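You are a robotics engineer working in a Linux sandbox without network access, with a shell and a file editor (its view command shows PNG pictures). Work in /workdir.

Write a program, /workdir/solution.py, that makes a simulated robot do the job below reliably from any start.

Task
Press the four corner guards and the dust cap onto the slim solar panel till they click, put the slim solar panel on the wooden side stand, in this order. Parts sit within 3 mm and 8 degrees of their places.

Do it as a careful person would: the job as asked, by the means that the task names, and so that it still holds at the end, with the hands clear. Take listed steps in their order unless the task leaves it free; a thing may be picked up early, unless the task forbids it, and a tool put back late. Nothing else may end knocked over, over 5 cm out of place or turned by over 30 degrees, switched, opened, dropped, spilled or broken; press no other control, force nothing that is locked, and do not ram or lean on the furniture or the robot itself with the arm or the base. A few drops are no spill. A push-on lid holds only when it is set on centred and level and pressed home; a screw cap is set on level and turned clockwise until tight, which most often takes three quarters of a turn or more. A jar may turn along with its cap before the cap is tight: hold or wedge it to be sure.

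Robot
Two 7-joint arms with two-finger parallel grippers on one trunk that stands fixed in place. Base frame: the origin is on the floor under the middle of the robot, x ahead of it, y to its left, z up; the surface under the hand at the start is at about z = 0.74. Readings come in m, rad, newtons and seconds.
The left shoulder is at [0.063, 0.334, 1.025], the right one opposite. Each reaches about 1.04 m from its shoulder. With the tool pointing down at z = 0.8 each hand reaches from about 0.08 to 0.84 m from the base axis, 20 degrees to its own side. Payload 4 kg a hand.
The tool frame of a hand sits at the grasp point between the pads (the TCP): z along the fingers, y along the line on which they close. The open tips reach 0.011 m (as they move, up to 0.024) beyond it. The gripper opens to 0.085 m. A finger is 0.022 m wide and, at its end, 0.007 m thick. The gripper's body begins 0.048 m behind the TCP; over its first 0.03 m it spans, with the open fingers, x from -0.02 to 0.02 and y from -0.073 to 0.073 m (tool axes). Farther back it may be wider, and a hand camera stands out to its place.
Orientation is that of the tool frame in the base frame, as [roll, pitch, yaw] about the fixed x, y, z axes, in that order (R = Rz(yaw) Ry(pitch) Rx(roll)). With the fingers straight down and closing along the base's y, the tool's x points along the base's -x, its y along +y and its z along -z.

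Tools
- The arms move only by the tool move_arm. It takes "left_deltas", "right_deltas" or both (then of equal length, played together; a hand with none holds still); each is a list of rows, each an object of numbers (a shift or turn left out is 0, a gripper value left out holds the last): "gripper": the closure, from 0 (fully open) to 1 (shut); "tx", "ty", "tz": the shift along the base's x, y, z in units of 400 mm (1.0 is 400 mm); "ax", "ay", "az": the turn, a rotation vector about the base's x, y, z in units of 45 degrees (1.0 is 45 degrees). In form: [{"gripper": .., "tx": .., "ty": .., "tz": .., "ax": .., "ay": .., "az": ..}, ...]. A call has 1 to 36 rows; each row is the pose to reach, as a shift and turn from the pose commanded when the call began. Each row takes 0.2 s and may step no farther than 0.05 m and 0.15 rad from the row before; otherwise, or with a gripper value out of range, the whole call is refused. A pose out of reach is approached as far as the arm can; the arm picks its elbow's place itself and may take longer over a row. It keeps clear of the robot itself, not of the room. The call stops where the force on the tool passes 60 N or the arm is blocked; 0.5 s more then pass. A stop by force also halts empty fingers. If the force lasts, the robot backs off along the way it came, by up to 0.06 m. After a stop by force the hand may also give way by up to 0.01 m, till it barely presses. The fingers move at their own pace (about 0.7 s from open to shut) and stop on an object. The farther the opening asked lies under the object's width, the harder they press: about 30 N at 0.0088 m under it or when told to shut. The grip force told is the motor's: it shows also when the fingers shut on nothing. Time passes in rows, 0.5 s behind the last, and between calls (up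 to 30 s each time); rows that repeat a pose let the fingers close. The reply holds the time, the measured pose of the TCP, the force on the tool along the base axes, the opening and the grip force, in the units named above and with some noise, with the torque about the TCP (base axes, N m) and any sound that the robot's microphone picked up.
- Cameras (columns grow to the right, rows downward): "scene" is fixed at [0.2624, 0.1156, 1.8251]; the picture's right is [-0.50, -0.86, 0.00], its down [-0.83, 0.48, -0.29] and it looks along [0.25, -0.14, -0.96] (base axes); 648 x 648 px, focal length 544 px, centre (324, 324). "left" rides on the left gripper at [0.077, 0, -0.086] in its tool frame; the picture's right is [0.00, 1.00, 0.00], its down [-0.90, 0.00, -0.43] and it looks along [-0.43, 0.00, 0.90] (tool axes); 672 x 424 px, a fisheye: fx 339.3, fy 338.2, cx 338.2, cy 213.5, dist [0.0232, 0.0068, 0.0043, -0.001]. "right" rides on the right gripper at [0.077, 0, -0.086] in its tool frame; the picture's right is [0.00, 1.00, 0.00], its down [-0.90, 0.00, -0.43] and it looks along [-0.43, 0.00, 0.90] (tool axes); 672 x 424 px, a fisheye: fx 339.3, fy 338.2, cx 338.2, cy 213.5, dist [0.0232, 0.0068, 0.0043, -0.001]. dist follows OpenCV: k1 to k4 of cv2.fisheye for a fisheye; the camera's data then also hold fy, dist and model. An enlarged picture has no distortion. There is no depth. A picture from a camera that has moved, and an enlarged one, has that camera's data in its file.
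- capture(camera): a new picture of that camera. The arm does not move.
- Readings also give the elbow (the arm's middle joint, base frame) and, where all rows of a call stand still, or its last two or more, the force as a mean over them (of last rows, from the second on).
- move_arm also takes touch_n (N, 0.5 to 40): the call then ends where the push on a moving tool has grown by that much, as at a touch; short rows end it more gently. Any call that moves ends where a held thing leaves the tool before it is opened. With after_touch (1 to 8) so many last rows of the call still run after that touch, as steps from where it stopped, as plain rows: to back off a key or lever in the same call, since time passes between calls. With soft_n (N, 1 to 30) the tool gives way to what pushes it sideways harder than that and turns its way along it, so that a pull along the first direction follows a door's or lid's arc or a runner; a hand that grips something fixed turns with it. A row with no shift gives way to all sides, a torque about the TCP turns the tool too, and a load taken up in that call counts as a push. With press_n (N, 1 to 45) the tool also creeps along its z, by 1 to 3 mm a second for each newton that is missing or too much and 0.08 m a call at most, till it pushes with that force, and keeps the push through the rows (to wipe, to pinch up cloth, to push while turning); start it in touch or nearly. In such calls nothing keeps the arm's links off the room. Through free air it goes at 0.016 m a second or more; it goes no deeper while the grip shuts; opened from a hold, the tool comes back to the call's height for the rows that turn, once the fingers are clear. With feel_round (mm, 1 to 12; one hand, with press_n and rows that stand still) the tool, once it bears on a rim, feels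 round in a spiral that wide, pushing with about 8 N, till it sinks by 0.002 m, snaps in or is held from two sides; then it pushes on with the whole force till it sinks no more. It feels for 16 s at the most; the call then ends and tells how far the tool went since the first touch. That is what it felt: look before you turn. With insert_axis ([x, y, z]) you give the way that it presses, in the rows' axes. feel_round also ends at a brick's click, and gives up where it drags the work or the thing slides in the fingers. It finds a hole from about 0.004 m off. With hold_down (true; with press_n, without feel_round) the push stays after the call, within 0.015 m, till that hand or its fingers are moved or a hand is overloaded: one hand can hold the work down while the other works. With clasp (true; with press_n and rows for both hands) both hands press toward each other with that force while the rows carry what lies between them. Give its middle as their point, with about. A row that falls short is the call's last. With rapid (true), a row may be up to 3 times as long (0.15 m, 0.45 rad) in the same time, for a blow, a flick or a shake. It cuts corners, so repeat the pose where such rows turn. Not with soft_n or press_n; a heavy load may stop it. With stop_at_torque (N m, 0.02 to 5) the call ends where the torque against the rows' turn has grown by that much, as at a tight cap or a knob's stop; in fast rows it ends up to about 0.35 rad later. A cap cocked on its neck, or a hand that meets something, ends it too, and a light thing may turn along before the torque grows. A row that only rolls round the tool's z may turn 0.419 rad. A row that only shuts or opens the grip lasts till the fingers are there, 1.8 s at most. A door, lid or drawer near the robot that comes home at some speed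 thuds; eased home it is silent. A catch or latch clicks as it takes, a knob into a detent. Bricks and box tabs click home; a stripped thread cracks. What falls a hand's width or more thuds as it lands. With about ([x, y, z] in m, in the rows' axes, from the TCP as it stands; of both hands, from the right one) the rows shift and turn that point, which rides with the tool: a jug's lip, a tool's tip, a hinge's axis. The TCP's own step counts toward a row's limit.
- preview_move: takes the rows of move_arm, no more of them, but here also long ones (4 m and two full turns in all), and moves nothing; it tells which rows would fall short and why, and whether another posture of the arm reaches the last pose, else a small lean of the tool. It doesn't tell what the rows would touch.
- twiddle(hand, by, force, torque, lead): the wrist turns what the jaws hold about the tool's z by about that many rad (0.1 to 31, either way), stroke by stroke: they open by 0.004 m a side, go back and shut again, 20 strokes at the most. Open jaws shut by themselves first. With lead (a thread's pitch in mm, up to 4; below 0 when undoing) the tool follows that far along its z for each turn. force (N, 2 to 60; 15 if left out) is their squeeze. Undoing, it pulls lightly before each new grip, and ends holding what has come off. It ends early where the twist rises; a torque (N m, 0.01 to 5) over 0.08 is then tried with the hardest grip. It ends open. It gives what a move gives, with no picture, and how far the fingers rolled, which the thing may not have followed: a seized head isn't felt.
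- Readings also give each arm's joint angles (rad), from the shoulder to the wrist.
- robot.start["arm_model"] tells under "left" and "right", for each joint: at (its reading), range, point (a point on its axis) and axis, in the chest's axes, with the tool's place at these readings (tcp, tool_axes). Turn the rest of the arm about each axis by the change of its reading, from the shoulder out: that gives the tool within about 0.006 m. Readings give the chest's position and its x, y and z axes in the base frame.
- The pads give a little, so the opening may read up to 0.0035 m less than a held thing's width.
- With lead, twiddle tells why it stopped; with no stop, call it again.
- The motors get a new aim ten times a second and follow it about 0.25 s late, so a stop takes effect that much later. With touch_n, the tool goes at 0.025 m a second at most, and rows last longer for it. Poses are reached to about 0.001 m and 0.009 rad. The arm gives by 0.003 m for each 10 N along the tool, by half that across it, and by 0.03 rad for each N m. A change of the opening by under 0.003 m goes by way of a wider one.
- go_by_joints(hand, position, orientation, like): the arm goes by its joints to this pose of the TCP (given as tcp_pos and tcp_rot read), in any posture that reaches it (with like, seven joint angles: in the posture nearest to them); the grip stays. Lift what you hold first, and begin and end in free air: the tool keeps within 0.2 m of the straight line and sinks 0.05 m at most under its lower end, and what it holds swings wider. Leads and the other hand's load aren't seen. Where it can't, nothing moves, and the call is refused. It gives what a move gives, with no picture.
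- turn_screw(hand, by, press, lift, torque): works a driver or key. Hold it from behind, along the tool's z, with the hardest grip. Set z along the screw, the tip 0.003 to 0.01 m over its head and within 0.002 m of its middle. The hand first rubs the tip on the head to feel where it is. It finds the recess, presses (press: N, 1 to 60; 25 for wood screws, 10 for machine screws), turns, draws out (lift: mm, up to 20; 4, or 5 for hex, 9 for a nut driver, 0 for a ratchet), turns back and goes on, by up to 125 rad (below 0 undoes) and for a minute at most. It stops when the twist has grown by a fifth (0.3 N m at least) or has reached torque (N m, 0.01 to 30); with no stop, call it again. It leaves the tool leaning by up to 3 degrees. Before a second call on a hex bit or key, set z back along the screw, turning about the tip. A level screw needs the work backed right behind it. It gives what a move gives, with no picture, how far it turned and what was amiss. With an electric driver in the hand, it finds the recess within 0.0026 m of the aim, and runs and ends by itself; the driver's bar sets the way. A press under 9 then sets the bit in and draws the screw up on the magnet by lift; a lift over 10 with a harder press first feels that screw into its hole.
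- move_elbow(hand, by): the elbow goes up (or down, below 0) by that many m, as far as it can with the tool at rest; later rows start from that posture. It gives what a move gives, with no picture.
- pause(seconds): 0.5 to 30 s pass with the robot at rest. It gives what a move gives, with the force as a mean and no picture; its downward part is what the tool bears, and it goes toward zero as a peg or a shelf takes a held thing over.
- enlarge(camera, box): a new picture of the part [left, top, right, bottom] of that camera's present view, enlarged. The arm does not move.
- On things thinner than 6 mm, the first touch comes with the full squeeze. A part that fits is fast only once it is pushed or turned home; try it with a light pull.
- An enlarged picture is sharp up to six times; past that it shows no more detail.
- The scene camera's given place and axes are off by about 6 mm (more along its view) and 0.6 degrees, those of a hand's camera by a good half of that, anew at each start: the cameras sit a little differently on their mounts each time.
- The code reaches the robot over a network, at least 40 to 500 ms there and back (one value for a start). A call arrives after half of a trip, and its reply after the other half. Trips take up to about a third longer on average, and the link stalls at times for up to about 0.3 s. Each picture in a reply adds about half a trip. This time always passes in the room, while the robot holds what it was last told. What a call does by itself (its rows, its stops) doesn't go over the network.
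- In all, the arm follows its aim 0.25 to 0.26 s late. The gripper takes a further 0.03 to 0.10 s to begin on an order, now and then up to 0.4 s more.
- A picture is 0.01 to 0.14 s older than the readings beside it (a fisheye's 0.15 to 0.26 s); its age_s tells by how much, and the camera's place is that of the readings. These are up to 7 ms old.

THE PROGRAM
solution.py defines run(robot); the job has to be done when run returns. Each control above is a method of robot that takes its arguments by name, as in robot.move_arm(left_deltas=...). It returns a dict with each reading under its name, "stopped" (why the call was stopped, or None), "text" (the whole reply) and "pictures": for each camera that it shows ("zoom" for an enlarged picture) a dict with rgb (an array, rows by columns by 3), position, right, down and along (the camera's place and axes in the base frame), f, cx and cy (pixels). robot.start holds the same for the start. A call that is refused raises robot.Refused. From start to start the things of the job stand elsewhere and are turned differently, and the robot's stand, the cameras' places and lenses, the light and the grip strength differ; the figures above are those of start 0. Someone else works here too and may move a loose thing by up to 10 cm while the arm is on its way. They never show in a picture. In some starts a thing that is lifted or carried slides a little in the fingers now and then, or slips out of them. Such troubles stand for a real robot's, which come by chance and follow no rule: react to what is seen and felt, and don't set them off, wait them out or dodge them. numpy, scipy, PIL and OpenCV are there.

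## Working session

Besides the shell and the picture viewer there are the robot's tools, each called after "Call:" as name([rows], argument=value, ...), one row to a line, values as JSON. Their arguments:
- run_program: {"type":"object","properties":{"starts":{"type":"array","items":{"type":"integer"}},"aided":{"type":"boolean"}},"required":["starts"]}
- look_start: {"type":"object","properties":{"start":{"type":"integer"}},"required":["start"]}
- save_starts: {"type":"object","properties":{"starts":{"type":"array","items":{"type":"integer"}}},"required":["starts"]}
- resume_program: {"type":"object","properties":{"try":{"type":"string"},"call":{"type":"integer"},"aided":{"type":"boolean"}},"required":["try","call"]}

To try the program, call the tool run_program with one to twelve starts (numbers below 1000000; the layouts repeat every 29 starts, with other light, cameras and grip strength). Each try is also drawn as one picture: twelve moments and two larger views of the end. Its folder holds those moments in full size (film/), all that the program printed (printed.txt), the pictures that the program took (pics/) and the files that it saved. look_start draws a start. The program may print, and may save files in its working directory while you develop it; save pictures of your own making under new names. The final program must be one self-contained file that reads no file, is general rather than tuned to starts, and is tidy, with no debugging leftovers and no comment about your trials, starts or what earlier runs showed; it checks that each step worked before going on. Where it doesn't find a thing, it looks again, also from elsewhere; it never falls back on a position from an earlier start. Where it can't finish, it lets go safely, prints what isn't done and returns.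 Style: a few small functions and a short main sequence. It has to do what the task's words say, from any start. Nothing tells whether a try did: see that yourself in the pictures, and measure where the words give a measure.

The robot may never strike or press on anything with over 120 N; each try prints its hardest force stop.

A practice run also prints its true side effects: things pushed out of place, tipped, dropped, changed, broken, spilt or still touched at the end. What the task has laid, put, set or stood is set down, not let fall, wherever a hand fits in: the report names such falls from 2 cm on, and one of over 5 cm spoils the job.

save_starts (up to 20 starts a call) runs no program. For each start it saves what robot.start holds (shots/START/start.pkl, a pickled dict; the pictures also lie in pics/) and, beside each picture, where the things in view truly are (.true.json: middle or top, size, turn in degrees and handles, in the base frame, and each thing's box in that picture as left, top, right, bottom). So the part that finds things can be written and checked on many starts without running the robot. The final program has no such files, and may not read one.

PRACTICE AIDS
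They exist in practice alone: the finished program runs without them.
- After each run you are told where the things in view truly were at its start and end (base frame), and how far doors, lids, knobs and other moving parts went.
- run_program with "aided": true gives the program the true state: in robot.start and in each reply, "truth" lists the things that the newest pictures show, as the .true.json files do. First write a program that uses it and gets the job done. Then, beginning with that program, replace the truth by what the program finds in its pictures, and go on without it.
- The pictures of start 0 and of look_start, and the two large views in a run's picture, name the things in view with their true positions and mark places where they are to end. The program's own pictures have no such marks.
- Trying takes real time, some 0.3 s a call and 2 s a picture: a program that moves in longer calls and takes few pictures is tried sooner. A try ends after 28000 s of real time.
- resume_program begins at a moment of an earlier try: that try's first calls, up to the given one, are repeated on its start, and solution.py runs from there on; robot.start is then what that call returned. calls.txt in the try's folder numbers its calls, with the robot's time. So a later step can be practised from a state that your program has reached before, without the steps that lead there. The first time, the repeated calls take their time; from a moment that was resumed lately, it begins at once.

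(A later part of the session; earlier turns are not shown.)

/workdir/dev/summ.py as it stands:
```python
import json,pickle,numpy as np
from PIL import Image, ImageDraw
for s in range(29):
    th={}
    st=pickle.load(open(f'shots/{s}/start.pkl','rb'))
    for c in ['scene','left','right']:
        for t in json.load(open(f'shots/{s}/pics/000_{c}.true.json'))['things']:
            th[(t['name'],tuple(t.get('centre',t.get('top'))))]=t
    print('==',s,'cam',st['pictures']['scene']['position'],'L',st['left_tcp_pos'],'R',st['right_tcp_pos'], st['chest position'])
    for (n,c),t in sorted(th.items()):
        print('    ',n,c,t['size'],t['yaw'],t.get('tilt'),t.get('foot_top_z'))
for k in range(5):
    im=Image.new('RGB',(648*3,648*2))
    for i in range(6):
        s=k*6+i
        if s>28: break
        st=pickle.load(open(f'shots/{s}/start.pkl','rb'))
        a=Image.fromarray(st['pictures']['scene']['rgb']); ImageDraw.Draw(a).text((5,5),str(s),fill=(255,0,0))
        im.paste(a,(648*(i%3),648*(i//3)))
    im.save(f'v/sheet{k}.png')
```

View /workdir/v/sheet0.png

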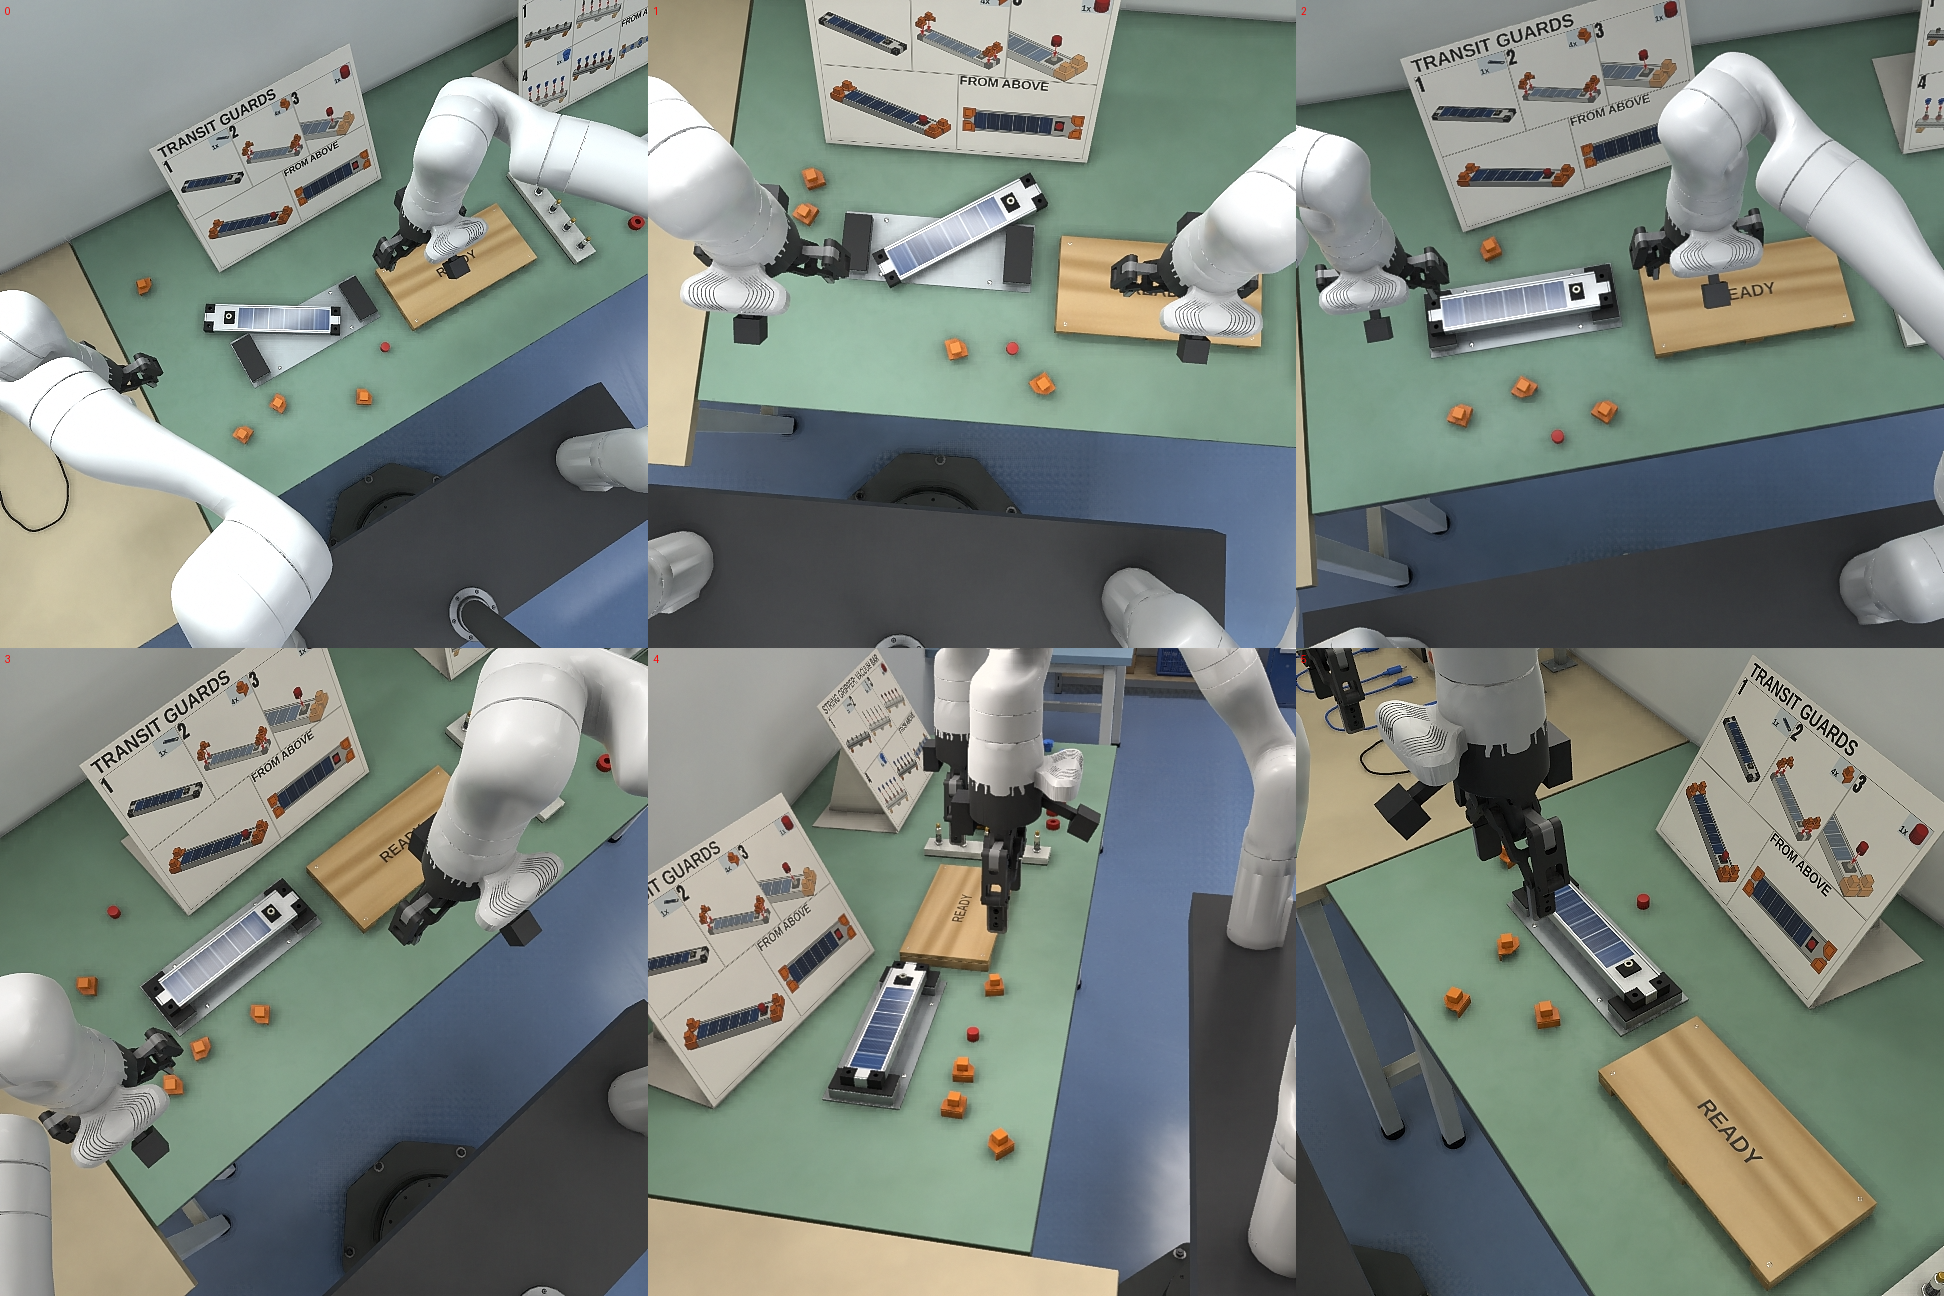

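```bash
cd /workdir; python3 dev/summ.py | grep -v -e plunger -e 'black plug' | sed -n '128,400p' | cut -c1-130 | sed 's/\[0.03, 0.03, 0.029\]//; s/\[0.019, 0.019, 0.016\]//; s/0 \[0.74, 0.769\]//'
```

```text
== 15 cam [0.3692 0.2628 1.7724] L [0.5272, 0.3526, 1.0674] R [0.4437, -0.1205, 1.0602] [0.0, 0.0001, 1.0246]
     corner guard (0.432, 0.076, 0.754)  174.0 
     corner guard (0.539, 0.241, 0.754)  -118.0 
     corner guard (0.54, -0.057, 0.754)  118.0 
     corner guard (0.74, 0.243, 0.754)  1.0 
     dust cap (0.549, 0.15, 0.748)  -24.0 0 [0.74, 0.756]
     slim solar panel (0.658, 0.048, 0.777) [0.28, 0.058, 0.027] -90.0 0 [0.764, 0.791]
     wooden side stand (0.618, -0.297, 0.764) [0.31, 0.15] -90.0 None None
== 16 cam [-0.0895  1.0702  1.2515] L [0.4558, 0.2964, 1.028] R [0.5185, -0.1635, 1.0208] [-0.0, 0.0001, 1.0248]
     corner guard (0.462, -0.057, 0.754)  -94.0 
     corner guard (0.687, 0.289, 0.754)  151.0 
     corner guard (0.722, 0.184, 0.754)  -38.0 
     corner guard (0.823, 0.211, 0.754)  -141.0 
     dust cap (0.458, -0.115, 0.748)  -76.0 0 [0.74, 0.756]
     leaflet (0.776, -0.115, 0.873) [0.42, 0.193, 0.265] -91.0 0 [0.74, 1.005]
     slim solar panel (0.515, 0.298, 0.753) [0.28, 0.058, 0.027] 73.0 0 [0.74, 0.767]
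     wooden side stand (0.568, -0.297, 0.764) [0.31, 0.15] -90.0 None None
== 17 cam [ 0.2967 -0.0049  1.7931] L [0.5004, 0.2123, 1.0267] R [0.518, -0.1642, 0.9976] [-0.0001, 0.0002, 1.0247]
     corner guard (0.398, -0.116, 0.754)  -18.0 
     corner guard (0.493, 0.11, 0.754)  -11.0 
     corner guard (0.579, 0.271, 0.754)  90.0 
     corner guard (0.796, 0.16, 0.754)  -3.0 
     dust cap (0.407, 0.146, 0.748)  17.0 0 [0.74, 0.756]
     leaflet (0.879, -0.111, 0.873) [0.42, 0.193, 0.265] -98.0 0 [0.74, 1.005]
     slim solar panel (0.584, 0.006, 0.757) [0.28, 0.058, 0.027] -16.0 0 [0.744, 0.771]
     wooden side stand (0.568, -0.297, 0.764) [0.31, 0.15] -90.0 None None
== 18 cam [ 0.3719 -0.0621  1.858 ] L [0.5034, 0.2044, 1.0479] R [0.417, -0.1942, 1.0935] [-0.0001, 0.0003, 1.0249]
     corner guard (0.531, 0.261, 0.754)  -92.0 
     corner guard (0.532, 0.119, 0.754)  -151.0 
     corner guard (0.563, -0.171, 0.754)  164.0 
     corner guard (0.776, 0.209, 0.754)  29.0 
     dust cap (0.467, -0.003, 0.748)  10.0 0 [0.74, 0.756]
     slim solar panel (0.652, -0.011, 0.757) [0.28, 0.058, 0.027] -170.0 0 [0.744, 0.771]
     wooden side stand (0.618, -0.397, 0.764) [0.31, 0.15] -90.0 None None
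== 19 cam [ 0.325  -0.1226  1.7737] L [0.4518, 0.3027, 1.0643] R [0.3752, -0.0275, 1.0315] [0.0001, 0.0001, 1.0248]
     corner guard (0.491, 0.223, 0.754)  -174.0 
     corner guard (0.532, 0.311, 0.754)  43.0 
     corner guard (0.602, 0.38, 0.754)  -43.0 
     corner guard (0.755, 0.275, 0.754)  -37.0 
     dust cap (0.558, 0.231, 0.748)  -100.0 0 [0.74, 0.756]
     slim solar panel (0.612, 0.1, 0.757) [0.28, 0.058, 0.027] -173.0 0 [0.744, 0.771]
     wooden side stand (0.618, -0.247, 0.764) [0.31, 0.15] -90.0 None None
== 20 cam [ 0.1787 -0.0246  2.1146] L [0.4274, 0.1687, 1.0835] R [0.4303, -0.162, 1.0864] [-0.0001, 0.0001, 1.0248]
     corner guard (0.477, 0.091, 0.754)  -33.0 
     corner guard (0.498, -0.004, 0.754)  12.0 
     corner guard (0.51, -0.063, 0.754)  -162.0 
     corner guard (0.691, 0.196, 0.754)  91.0 
     dust cap (0.844, 0.048, 0.748)  110.0 0 [0.74, 0.756]
     slim solar panel (0.658, -0.052, 0.777) [0.28, 0.058, 0.027] -90.0 0 [0.764, 0.791]
     wooden side stand (0.618, -0.397, 0.764) [0.31, 0.15] -90.0 None None
== 21 cam [0.1184 0.0626 2.1206] L [0.4947, 0.3884, 1.0025] R [0.4467, -0.1093, 1.0453] [-0.0, -0.0, 1.0247]
     corner guard (0.421, -0.08, 0.754)  -128.0 
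     corner guard (0.511, 0.206, 0.754)  142.0 
     corner guard (0.566, 0.327, 0.754)  -96.0 
     corner guard (0.817, 0.291, 0.754)  -110.0 
     dust cap (0.436, 0.159, 0.748)  -69.0 0 [0.74, 0.756]
     slim solar panel (0.563, 0.071, 0.757) [0.28, 0.058, 0.027] 175.0 0 [0.744, 0.771]
     wooden side stand (0.568, -0.247, 0.764) [0.31, 0.15] -90.0 None None
== 22 cam [ 0.2127 -0.0917  1.7729] L [0.4785, 0.4003, 1.0703] R [0.4561, -0.0573, 1.0093] [-0.0002, -0.0001, 1.0246]
     corner guard (0.367, 0.237, 0.754)  70.0 
     corner guard (0.44, 0.392, 0.754)  -135.0 
     corner guard (0.628, 0.063, 0.754)  70.0 
     corner guard (0.669, 0.284, 0.754)  37.0 
     dust cap (0.426, 0.297, 0.748)  168.0 0 [0.74, 0.756]
     leaflet (0.819, -0.037, 0.873) [0.42, 0.193, 0.265] -86.0 0 [0.74, 1.005]
     slim solar panel (0.353, 0.039, 0.753) [0.28, 0.058, 0.027] -120.0 0 [0.74, 0.767]
     wooden side stand (0.468, -0.197, 0.764) [0.31, 0.15] -90.0 None None
== 23 cam [ 0.2936 -0.0951  1.8313] L [0.4427, 0.1242, 1.079] R [0.4053, -0.2173, 1.0883] [-0.0002, 0.0, 1.0246]
     corner guard (0.394, 0.206, 0.754)  56.0 
     corner guard (0.443, -0.14, 0.754)  147.0 
     corner guard (0.647, 0.207, 0.754)  59.0 
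     corner guard (0.713, 0.143, 0.754)  45.0 
     dust cap (0.427, -0.193, 0.748)  11.0 0 [0.74, 0.756]
     slim solar panel (0.558, -0.052, 0.777) [0.28, 0.058, 0.027] -90.0 0 [0.764, 0.791]
     wooden side stand (0.518, -0.397, 0.764) [0.31, 0.15] -90.0 None None
== 24 cam [0.1629 0.0981 1.7451] L [0.4705, 0.2716, 1.0872] R [0.439, -0.1366, 1.0841] [-0.0001, -0.0, 1.0248]
     corner guard (0.429, 0.143, 0.754)  -136.0 
     corner guard (0.465, 0.211, 0.754)  -149.0 
     corner guard (0.467, -0.048, 0.754)  -118.0 
     corner guard (0.486, 0.125, 0.754)  131.0 
     dust cap (0.735, 0.157, 0.748)  -74.0 0 [0.74, 0.756]
     leaflet (0.805, -0.109, 0.873) [0.42, 0.193, 0.265] -100.0 0 [0.74, 1.005]
     slim solar panel (0.608, 0.048, 0.777) [0.28, 0.058, 0.027] -90.0 0 [0.764, 0.791]
     wooden side stand (0.568, -0.297, 0.764) [0.31, 0.15] -90.0 None None
== 25 cam [0.2347 0.0556 1.8374] L [0.5219, 0.3766, 1.0622] R [0.4529, -0.0791, 1.0447] [0.0, 0.0002, 1.0248]
     corner guard (0.363, 0.014, 0.754)  -147.0 
     corner guard (0.4, 0.369, 0.754)  -156.0 
     corner guard (0.524, 0.292, 0.754)  45.0 
     corner guard (0.558, 0.356, 0.754)  70.0 
     dust cap (0.44, 0.171, 0.748)  -64.0 0 [0.74, 0.756]
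     slim solar panel (0.647, 0.187, 0.756) [0.28, 0.058, 0.027] -80.0 4 [0.74, 0.771]
     wooden side stand (0.518, -0.247, 0.764) [0.31, 0.15] -90.0 None None
== 26 cam [ 0.1658 -0.1343  1.7744] L [0.414, 0.2, 1.0755] R [0.5097, -0.1886, 1.0173] [-0.0001, -0.0001, 1.0248]
     corner guard (0.468, -0.049, 0.754)  148.0 
     corner guard (0.552, 0.203, 0.754)  110.0 
     corner guard (0.745, 0.147, 0.754)  -54.0 
     corner guard (0.76, -0.048, 0.754)  25.0 
     dust cap (0.517, 0.011, 0.748)  -174.0 0 [0.74, 0.756]
     slim solar panel (0.658, -0.002, 0.777) [0.28, 0.058, 0.027] -90.0 0 [0.764, 0.791]
     wooden side stand (0.618, -0.347, 0.764) [0.31, 0.15] -90.0 None None
== 27 cam [ 0.3165 -0.0491  1.8081] L [0.4563, 0.2954, 1.0927] R [0.507, -0.1954, 1.0278] [-0.0, -0.0001, 1.0249]
     corner guard (0.444, 0.078, 0.754)  -171.0 
     corner guard (0.562, 0.303, 0.754)  159.0 
     corner guard (0.595, 0.244, 0.754)  -143.0 
     corner guard (0.743, 0.1, 0.754)  -17.0 
     dust cap (0.412, -0.026, 0.748)  57.0 0 [0.74, 0.756]
     slim solar panel (0.608, 0.048, 0.777) [0.28, 0.058, 0.027] -90.0 0 [0.764, 0.791]
     wooden side stand (0.568, -0.297, 0.764) [0.31, 0.15] -90.0 None None
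== 28 cam [ 0.1301 -0.3151  2.0957] L [0.4469, 0.108, 1.0691] R [0.4925, -0.2305, 1.0678] [-0.0001, -0.0002, 1.0248]
     corner guard (0.388, 0.05, 0.754)  9.0 
     corner guard (0.458, -0.243, 0.754)  178.0 
     corner guard (0.592, 0.157, 0.754)  -166.0 
     corner guard (0.701, 0.135, 0.754)  -161.0 
     dust cap (0.693, 0.007, 0.748)  -117.0 0 [0.74, 0.756]
     slim solar panel (0.494, -0.08, 0.756) [0.28, 0.058, 0.027] -7.0 1 [0.74, 0.773]
     wooden side stand (0.568, -0.397, 0.764) [0.31, 0.15] -90.0 None None
```

View /workdir/v/sheet2.png

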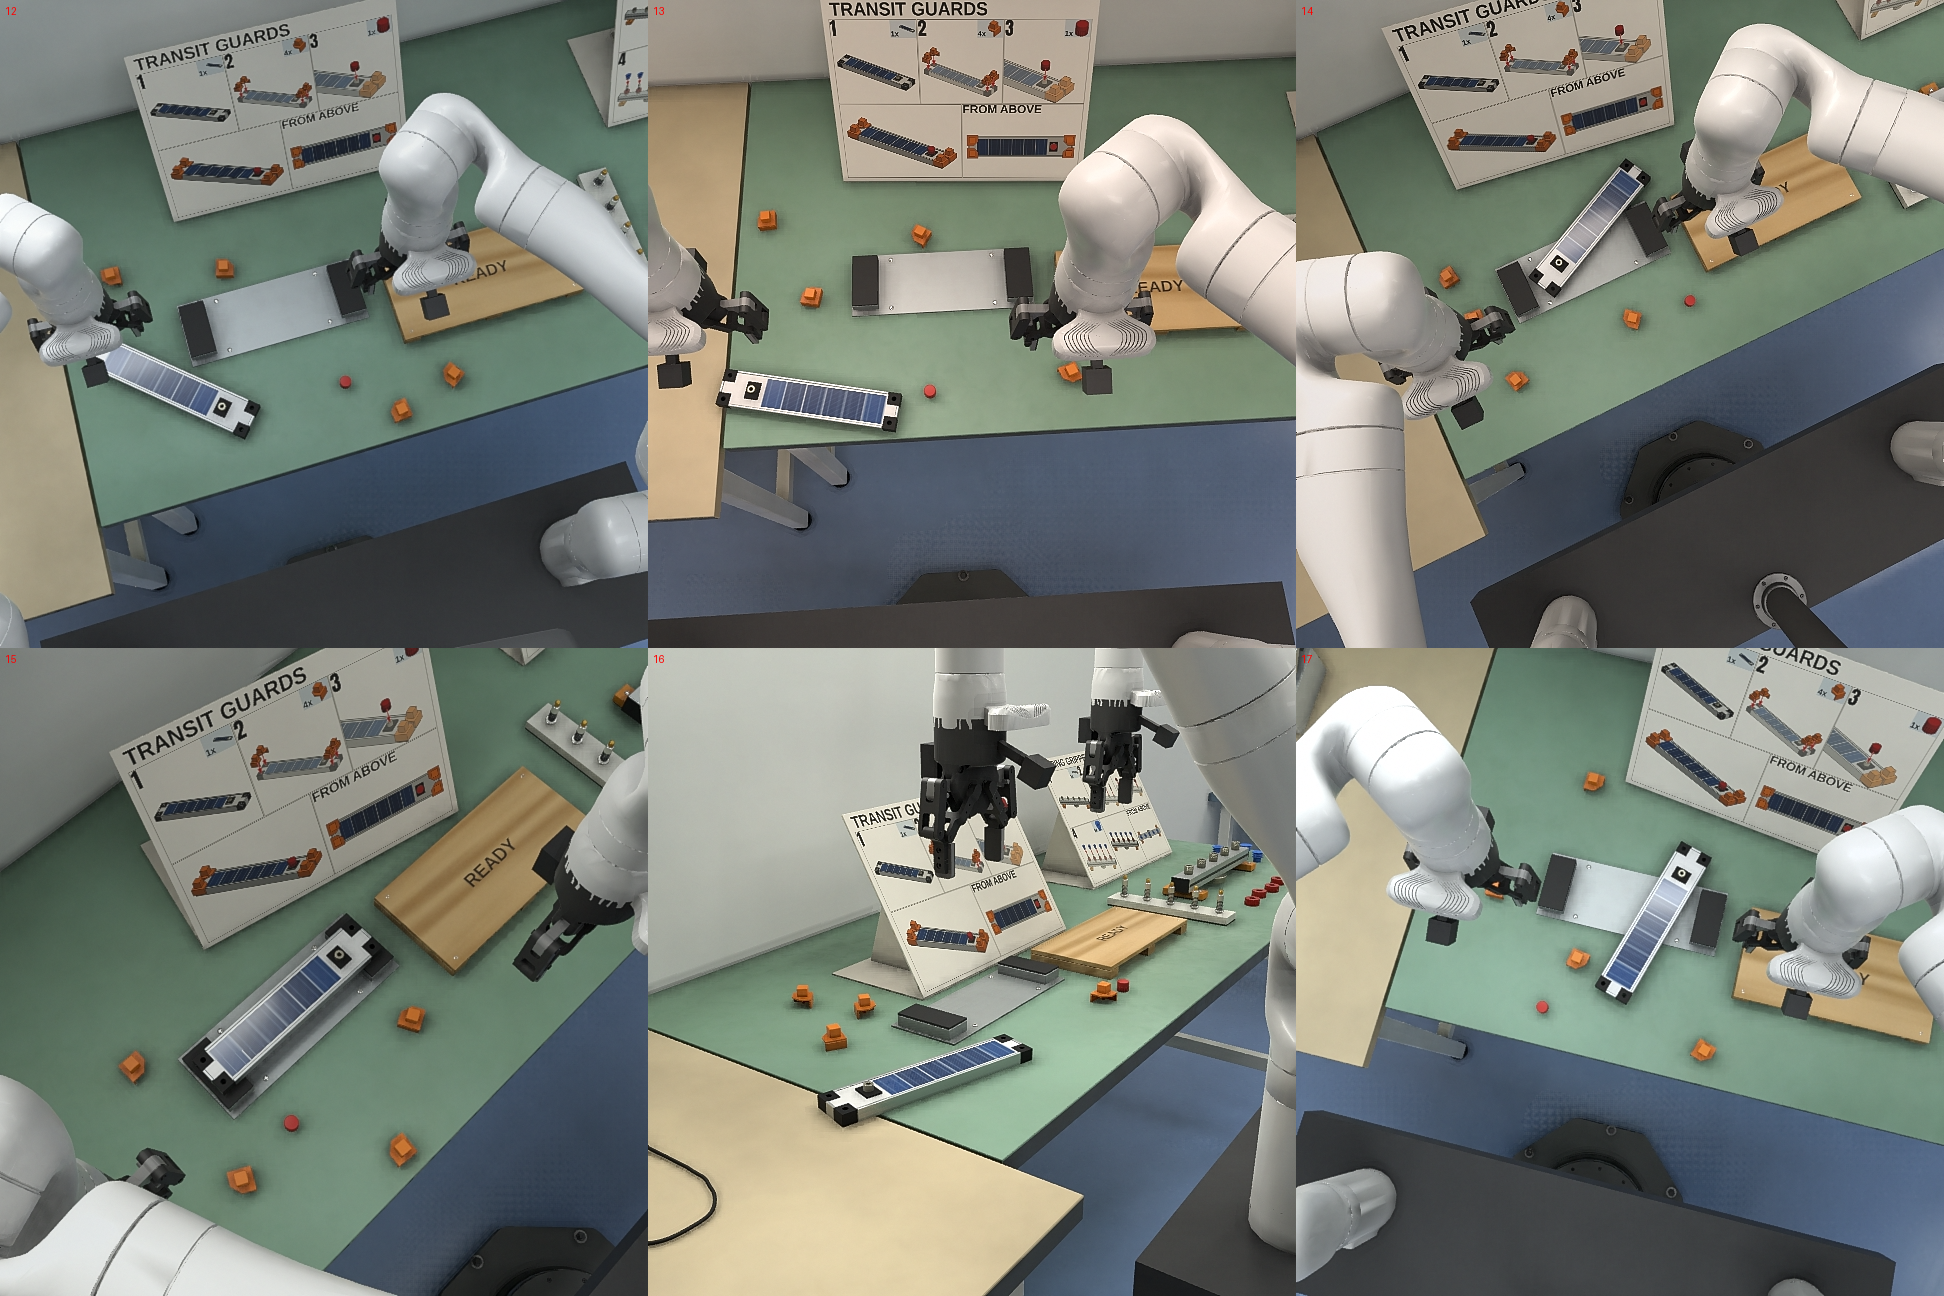

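```bash
cd /workdir; cat > dev/base.py <<'E'
import numpy as np, cv2, pickle
from scipy.spatial.transform import Rotation as Rot

def down(yaw):
    return Rot.from_euler('z', yaw).as_matrix() @ np.diag([-1., 1., -1.])

class Arm:
    def __init__(s, robot, side):
        s.robot, s.side = robot, side
        s.read(robot.start)
    def read(s, r):
        s.r = r
        s.p = np.array(r[s.side + '_tcp_pos'], float)
        s.R = Rot.from_euler('xyz', r[s.side + '_tcp_rot']).as_matrix()
        s.f = np.array(r[s.side + '_ft_force'], float)
        s.w = r[s.side + '_gripper_width']
        return r
    def go(s, p=None, R=None, grip=None, step=0.04, hold=0, **kw):
        p = s.p if p is None else np.array(p, float)
        R = s.R if R is None else R
        d = p - s.p
        w = Rot.from_matrix(R @ s.R.T).as_rotvec()
        n = int(max(1, np.ceil(np.linalg.norm(d) / step), np.ceil(np.linalg.norm(w) / 0.13)))
        rows = []
        for i in list(range(1, n + 1)) + [n] * hold:
            a, b = d * i / n / 0.4, w * i / n / (np.pi / 4)
            row = dict(tx=a[0], ty=a[1], tz=a[2], ax=b[0], ay=b[1], az=b[2])
            if grip is not None: row['gripper'] = grip
            rows.append({k: float(v) for k, v in row.items()})
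        return s.read(s.robot.move_arm(**{s.side + '_deltas': rows}, **kw))
def truth(r, name):
    t = r['truth']
    if isinstance(t, dict): t = t.get('things', t)
    return [x for x in t if x['name'] == name]
E
cat dev/base.py > solution.py; cat >> solution.py <<'E'

def run(robot):
    print(robot.start['truth'])
    L = Arm(robot, 'left'); Rr = Arm(robot, 'right')
    r = robot.enlarge(camera='scene', box=[190, 150, 420, 380])
    r = robot.enlarge(camera='scene', box=[135, 310, 243, 418])
    r = robot.enlarge(camera='scene', box=[160, 400, 268, 508])
    r = robot.enlarge(camera='scene', box=[400, 290, 508, 398])
    print(r['text'], {k: {a: (b.shape if a=='rgb' else b) for a, b in v.items()} for k, v in r['pictures'].items()})
    r = L.go([0.70, 0.289, 0.84], down(0)); print(r['text'], r['pictures'].keys())
    r = robot.capture(camera='left')
    r = robot.enlarge(camera='left', box=[236, 112, 436, 312])
    print(r['text'], {k: {a: (b.shape if a=='rgb' else b) for a, b in v.items()} for k, v in r['pictures'].items()})
    r = L.go([0.687, 0.289, 0.79], down(0))
    r = robot.enlarge(camera='left', box=[236, 162, 436, 362])
    r = L.go([0.55, 0.40, 0.84], down(0))
    r = L.go([0.55, 0.41, 0.80], down(0))
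    r = robot.enlarge(camera='left', box=[236, 132, 436, 332])
    r = L.go([0.55, 0.40, 0.9], down(0))
    r = Rr.go([0.6, -0.115, 0.98], down(0))
    r = Rr.go([0.62, -0.115, 0.96], Rot.from_euler('y', -0.6).as_matrix() @ down(0))
    r = robot.enlarge(camera='right', box=[186, 20, 486, 320])
E
```

```text
(no output)
```

Call:
run_program(starts=[16], aided=true)

```text
start 16: the program ran to its end; ended at 12 s after 16 calls; force stops 0; side effects: none; picture: runs/003_start16/film.png
truly, at the start (base frame, m): corner guard middle [0.722, 0.184, 0.754], turned -38.0 degrees; corner guard middle [0.462, -0.057, 0.754], turned -94.0 degrees; corner guard middle [0.823, 0.211, 0.754], turned -141.0 degrees; corner guard middle [0.687, 0.289, 0.754], turned 151.0 degrees; dust cap middle [0.458, -0.115, 0.748], turned -76.0 degrees; slim solar panel middle [0.515, 0.298, 0.753], turned 73.0 degrees; wooden side stand top [0.568, -0.297, 0.764], turned -90.0 degrees; leaflet middle [0.776, -0.115, 0.873], turned -91.0 degrees
truly, at the end (base frame, m): corner guard middle [0.722, 0.184, 0.754], turned -38.0 degrees; corner guard middle [0.462, -0.057, 0.754], turned -94.0 degrees; corner guard middle [0.823, 0.211, 0.754], turned -141.0 degrees; corner guard middle [0.687, 0.289, 0.754], turned 151.0 degrees; dust cap middle [0.458, -0.115, 0.748], turned -76.0 degrees; slim solar panel middle [0.515, 0.298, 0.753], turned 73.0 degrees; wooden side stand top [0.568, -0.297, 0.764], turned -90.0 degrees; leaflet middle [0.776, -0.115, 0.873], turned -91.0 degrees; black plug middle [0.704, 0.594, 0.746], turned -90.0 degrees
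[0.722, 0.184, 0.754], 'size': [0.03, 0.03, 0.029], 'yaw': -38.0, 'tilt': 0, 'foot_top_z': [0.74, 0.769]}, {'name': 'corner guard', 'centre': [0.462, -0.057, 0.754], 'size': [0.03, 0.03, 0.029], 'yaw': -94.0, 'tilt': 0, 'foot_top_z': [0.74, 0.769]}, {'name': 'corner guard', 'centre': [0.823, 0.211, 0.754], 'size': [0.03, 0.03, 0.029], 'yaw': -141.0, 'tilt': 0, 'foot_top_z': [0.74, 0.769]}, {'name': 'corner guard', 'centre': [0.687, 0.289, 0.754], 'size': [0.03, 0.03, 0.029], 'yaw': 151.0, 'tilt': 0, 'foot_top_z': [0.74, 0.769]}, {'name': 'dust cap', 'centre': [0.458, -0.115, 0.748], 'size': [0.019, 0.019, 0.016], 'yaw': -76.0, 'tilt': 0, 'foot_top_z': [0.74, 0.756]}, {'name': 'slim solar panel', 'centre': [0.515, 0.298, 0.753], 'size': [0.28, 0.058, 0.027], 'yaw': 73.0, 'tilt': 0, 'foot_top_z': [0.74, 0.767]}, {'name': 'wooden side stand', 'top': [0.568, -0.297, 0.764], 'size': [0.31, 0.15], 'yaw': -90.0}, {'name': 'leaflet', 'centre': [0.776, -0.115, 0.873], 'size': [0.42, 0.193, 0.265], 'yaw': -91.0, 'tilt': 0, 'foot_top_z': [0.74, 1.005]}]
6.00 times; it has an f, cx and cy of its own {'zoom': {'position': array([-0.0895,  1.0702,  1.2515]), 'right': array([-0.8224, -0.569 ,  0.    ]), 'down': array([-0.1952,  0.2821, -0.9393]), 'along': array([ 0.5344, -0.7725, -0.343 ]), 'f': 5341.1, 'cx': -456.0, 'cy': 204.0, 'age_s': 0.034, 'rgb': (648, 648, 3)}}
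time_s: 2.9
left_tcp_pos: [0.6996, 0.2878, 0.8402]
left_tcp_rot: [-3.141, -0.004, -3.14]
left_ft_force: [1.1, -0.5, 0.5]
left_wrist_torque: [0.05, 0.02, 0.0]
left_gripper_width: 0.0853
left_grasp_force: 0.1
left_joint angles: [-0.257, 1.15, -0.96, 0.937, 0.862, 1.393, 2.662]
left_elbow: [0.4272, 0.4373, 1.1992]
right_tcp_pos: [0.5184, -0.1635, 1.0207]
right_tcp_rot: [-3.142, 0.0, 3.141]
right_ft_force: [0.2, -0.9, -0.1]
right_wrist_torque: [-0.01, 0.0, 0.01]
right_gripper_width: 0.0851
right_grasp_force: 0.1
right_joint angles: [-0.047, 0.532, -0.667, 1.344, 0.326, 1.375, 2.527]
right_elbow: [0.2701, -0.3468, 1.389]
left joints allow a turn about the tool's z of: [0.349, -6.283]
chest position: [-0.0, 0.0001, 1.0248]
chest axes: [[1.0, 0.0, 0.0], [0.0, 1.0, 0.0], [0.0, 0.0, 1.0]] dict_keys([])
3.16 times; it has an f, cx and cy of its own {'zoom': {'position': array([0.6233, 0.2886, 0.925 ]), 'right': array([-0.0018,  1.    , -0.0011]), 'down': array([0.9028, 0.002 , 0.4301]), 'along': array([ 4.301e-01, -2.000e-04, -9.028e-01]), 'f': 1072.8, 'cx': 343.5, 'cy': 341.1, 'age_s': 0.176, 'rgb': (672, 672, 3)}}
```

```bash
cd /workdir; ls -R runs/003_start16 | head -70; cat runs/003_start16/calls.txt | cut -c1-200; cat > dev/mont.py <<'E'
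import sys
from PIL import Image, ImageDraw
out, cols, size = sys.argv[1], int(sys.argv[2]), int(sys.argv[3])
fs = sys.argv[4:]
ims=[Image.open(f).convert('RGB') for f in fs]
ims=[i.resize((size,int(i.height*size/i.width)),Image.LANCZOS) if i.width!=size else i for i in ims]
h=max(i.height for i in ims)
m=Image.new('RGB',(size*cols,h*((len(ims)+cols-1)//cols)))
for k,i in enumerate(ims):
    ImageDraw.Draw(i).text((3,3),fs[k].split('/')[-1],fill=(255,0,255))
    m.paste(i,(size*(k%cols),h*(k//cols)))
m.save(out)
E
python3 dev/mont.py v/m.png 2 648 $(ls runs/003_start16/pics/*zoom*.png | head -4);  python3 dev/mont.py v/m2.png 2 672 $(ls runs/003_start16/pics/*zoom*.png | tail -4)
```

```text
runs/003_start16:
calls.txt
film
film.png
pics
printed.txt
solution.py

runs/003_start16/film:
00_0s.png
01_0s.png
02_6s.png
03_6s.png
04_6s.png
05_6s.png
06_12s.png
07_12s.png
08_12s.png
09_12s.png
10_12s.png
11_12s.png

runs/003_start16/pics:
000_left.json
000_left.png
000_right.json
000_right.png
000_scene.json
000_scene.png
001_zoom.json
001_zoom.png
002_zoom.json
002_zoom.png
003_zoom.json
003_zoom.png
004_zoom.json
004_zoom.png
006_left.json
006_left.png
007_zoom.json
007_zoom.png
009_zoom.json
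009_zoom.png
013_zoom.json
013_zoom.png
018_zoom.json
018_zoom.png
1 0.1 s enlarge
2 0.3 s enlarge
3 0.4 s enlarge
4 0.6 s enlarge
5 2.9 s move_arm
6 3.0 s capture
7 3.1 s enlarge
8 4.2 s move_arm
9 4.3 s enlarge
10 6.1 s move_arm
11 7.2 s move_arm
12 7.2 s enlarge
13 8.7 s move_arm
14 9.9 s move_arm
15 11.6 s move_arm
16 11.7 s enlarge
```

View /workdir/v/m.png

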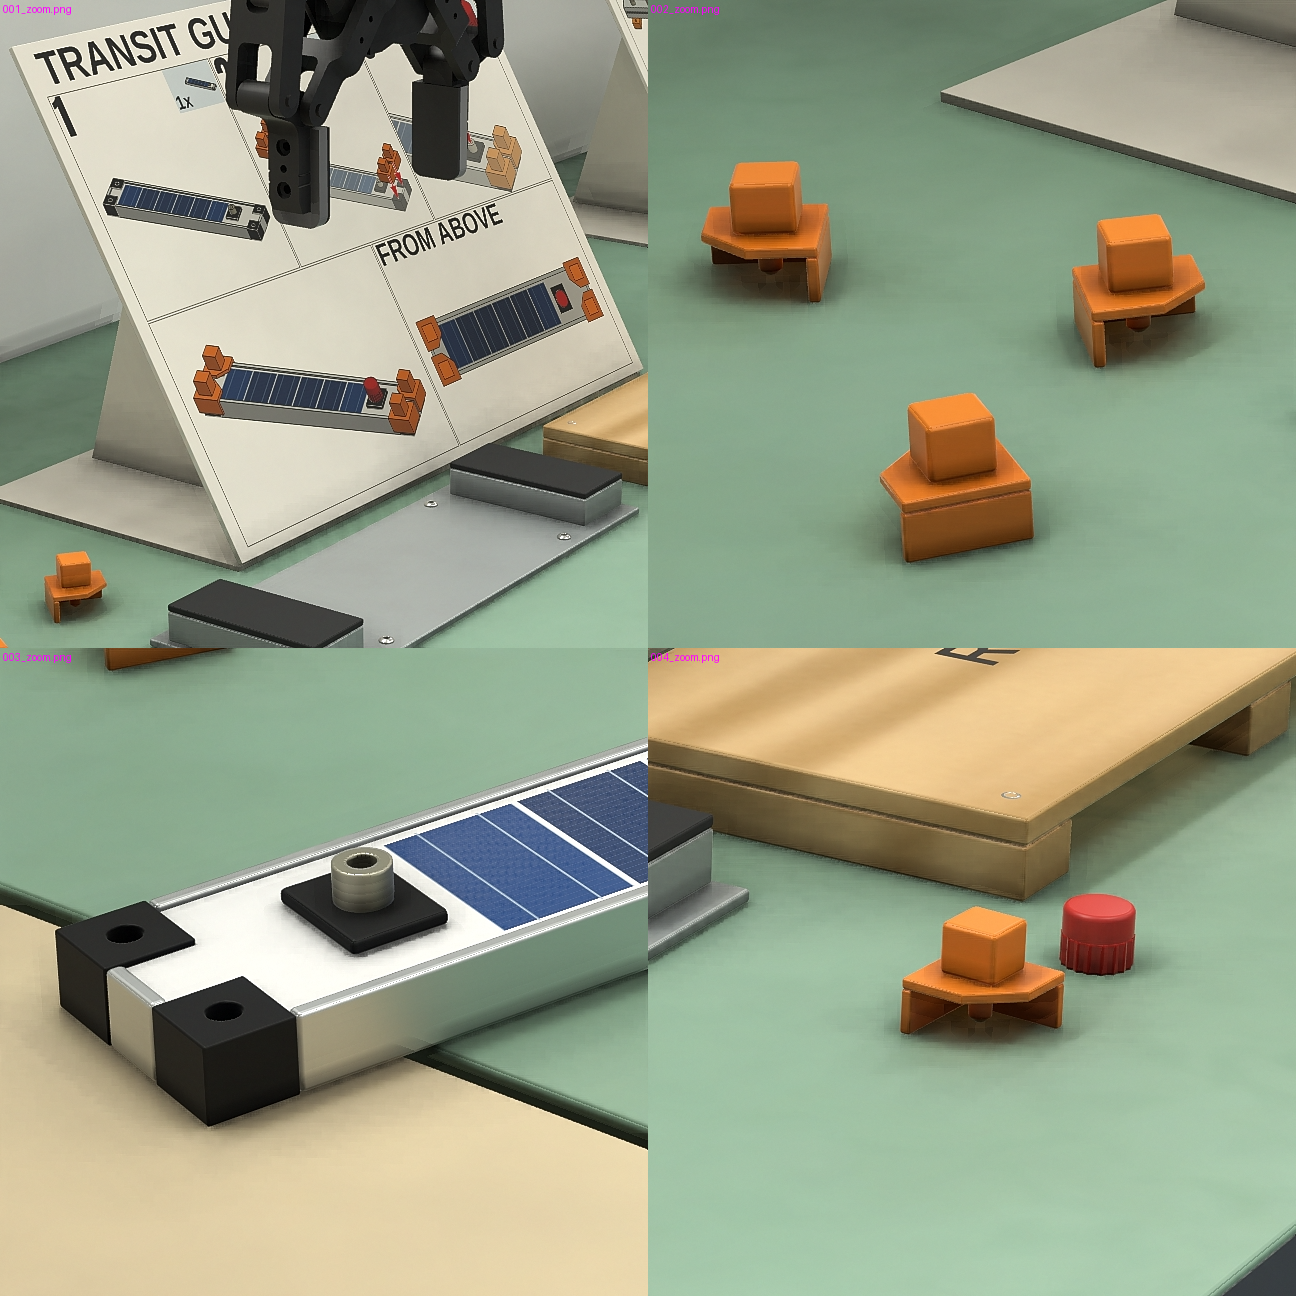

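View /workdir/v/m2.png

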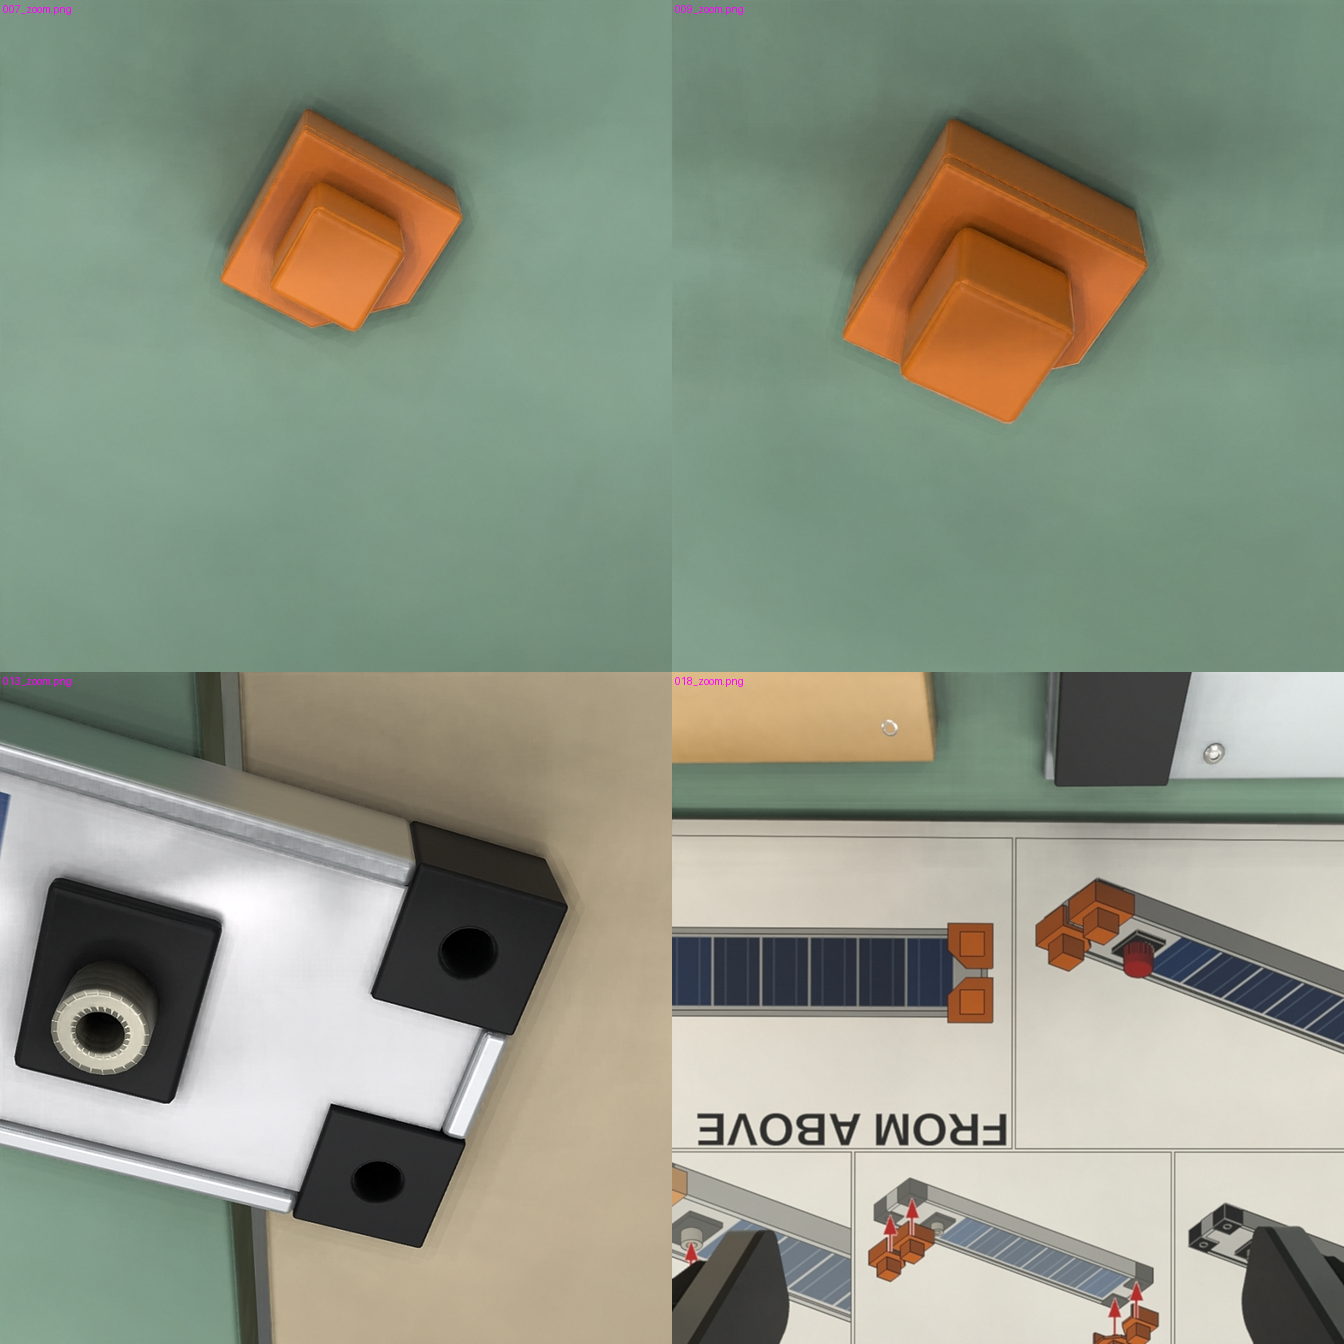

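```bash
cd /workdir; cat > dev/explore2.py <<'E'
import numpy as np, cv2, pickle
from scipy.spatial.transform import Rotation as Rot

def down(yaw, lean=(0, 0)):
    return Rot.from_rotvec([lean[0], lean[1], 0]).as_matrix() @ Rot.from_euler('z', yaw).as_matrix() @ np.diag([-1., 1., -1.])
def wrap(a): return (a + np.pi) % (2 * np.pi) - np.pi
LOG = []
class Arm:
    def __init__(s, robot, side):
        s.robot, s.side = robot, side
        s.sh = np.array([0.06, 0.33 if side == 'left' else -0.33])
        s.read(robot.start)
    def read(s, r):
        s.r = r
        s.p = np.array(r[s.side + '_tcp_pos'], float)
        s.R = Rot.from_euler('xyz', r[s.side + '_tcp_rot']).as_matrix()
        s.f = np.array(r[s.side + '_ft_force'], float)
        s.w = r[s.side + '_gripper_width']
        s.q = r[s.side + '_joint angles']
        return r
    def az(s, p): return np.arctan2(p[1] - s.sh[1], p[0] - s.sh[0])
    def split(s, R):
        z = -R[:, 2]
        ax = np.cross([0, 0, 1], z); n = np.linalg.norm(ax)
        lean = ax / max(n, 1e-9) * np.arctan2(n, z[2])
        M = Rot.from_rotvec(-lean).as_matrix() @ R
        return np.arctan2(-M[1, 0], -M[0, 0]), lean[:2]
    def go(s, p=None, R=None, grip=None, step=0.04, hold=0, **kw):
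        p = s.p if p is None else np.array(p, float)
        R = s.R if R is None else R
        y0, l0 = s.split(s.R); y1, l1 = s.split(R)
        c = s.az(s.p) + np.pi - s.q[6]; y0 = c + wrap(y0 - c)
        c = s.az(p) + np.pi; y1 = c + wrap(y1 - c)
        if abs(wrap(y1 - y0)) < 0.2: y1 = y0 + wrap(y1 - y0)
        d = p - s.p
        n = int(max(1, np.ceil(np.linalg.norm(d) / step), np.ceil(np.hypot(y1 - y0, np.linalg.norm(l1 - l0)) / 0.14)))
        ts = [i / n for i in range(1, n + 1)] + [1.] * hold
        p0 = s.p
        while ts:
            rows = []
            for t in ts[:36]:
                a = (p0 + d * t - s.p) / 0.4
                b = Rot.from_matrix(down(y0 + (y1 - y0) * t, l0 + (l1 - l0) * t) @ s.R.T).as_rotvec() / (np.pi / 4)
                row = dict(tx=a[0], ty=a[1], tz=a[2], ax=b[0], ay=b[1], az=b[2])
                if grip is not None: row['gripper'] = grip
                rows.append({k: float(v) for k, v in row.items()})
            ts = ts[36:]
            r = s.read(s.robot.move_arm(**{s.side + '_deltas': rows}, **kw))
        extra = [l for l in r['text'].split('\n') if not any(l.startswith(k) for k in ('left_', 'right_', 'chest', 'time'))]
        print(s.side, 't', r['time_s'], 'to', p.round(4), 'err', ((s.p - p) * 1000).round(1), np.degrees(Rot.from_matrix(s.R @ R.T).as_rotvec()).round(2), 'q', np.round(s.q, 2), 'F', s.f, 'w', s.w, r['stopped'], extra)
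        return r
    def zoom(s, box, tag=''):
        r = s.read(s.robot.enlarge(camera=s.side, box=box))
        LOG.append(dict(tag=tag, side=s.side, p=s.p, R=s.R, w=s.w, pic=r['pictures']['zoom'], box=box))
        pickle.dump(LOG, open('log.pkl', 'wb'))
    def shot(s, tag=''):
        r = s.read(s.robot.capture(camera=s.side))
        LOG.append(dict(tag=tag, side=s.side, p=s.p, R=s.R, w=s.w, pic=r['pictures'][s.side]))
        pickle.dump(LOG, open('log.pkl', 'wb'))
def truth(r, name):
    return [x for x in r['truth'] if x['name'] == name]
E
cat dev/explore2.py > solution.py; cat >> solution.py <<'E'

def run(robot):
    L = Arm(robot, 'left'); Rr = Arm(robot, 'right')
    P = np.array(truth(robot.start, 'slim solar panel')[0]['centre'])
    D = np.radians
    Rr.go([0.42, -0.36, 1.08], down(D(90))); Rr.shot('park')
    L.go([0.42, 0.36, 1.08], down(D(-90))); L.shot('park'); L.zoom([0, 0, 672, 424], 'park')
    L.go(grip=1., hold=3); L.shot('parkshut')
    L.go(grip=0., hold=3)
    robot.capture(camera='scene')
    for yaw, lean, h in [(-90, (0, 0), 0.16), (-150, (0, 0), 0.10), (180, (0, -0.25), 0.10), (120, (0.2, 0), 0.14), (45, (0, 0), 0.10), (20, (0, 0.2), 0.1)]:
        R = down(D(yaw), lean)
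        aim = R @ np.array([-0.25, 0, 0.97])
        cam = P - aim * (h + 0.086) / -aim[2]
        L.go(cam - R @ np.array([0.077, 0, -0.086]), R, hold=2)
        L.zoom([86, 0, 586, 424], 'panel')
    for dy in (0.115, -0.115):
      for yaw in (20, 160):
        R = down(D(yaw))
        aim = R @ np.array([-0.3, 0, 0.95])
        cam = P + [0, dy, 0] - aim * 0.14 / -aim[2]
        L.go(cam - R @ np.array([0.077, 0, -0.086]), R, hold=2)
        L.zoom([226, 55, 446, 275], 'end')
    L.go(L.p + [0, 0, 0.03])
    G = np.array([0.406, 0.213, 0.754])
    for yaw in (150, 195, 240, 285, 100, 50):
        R = down(D(yaw))
        aim = R @ np.array([-0.5, 0, 0.87])
        cam = G - aim * 0.14 / -aim[2]
        L.go(cam - R @ np.array([0.077, 0, -0.086]), R, hold=2)
        L.zoom([276, 180, 396, 300], 'guard')
    G = np.array([0.347, 0.073, 0.748])
    for yaw in (50, 170):
        R = down(D(yaw))
        aim = R @ np.array([-0.5, 0, 0.87])
        cam = G - aim * 0.14 / -aim[2]
        L.go(cam - R @ np.array([0.077, 0, -0.086]), R, hold=2)
        L.zoom([276, 180, 396, 300], 'cap')
E
```

```text
(no output)
```

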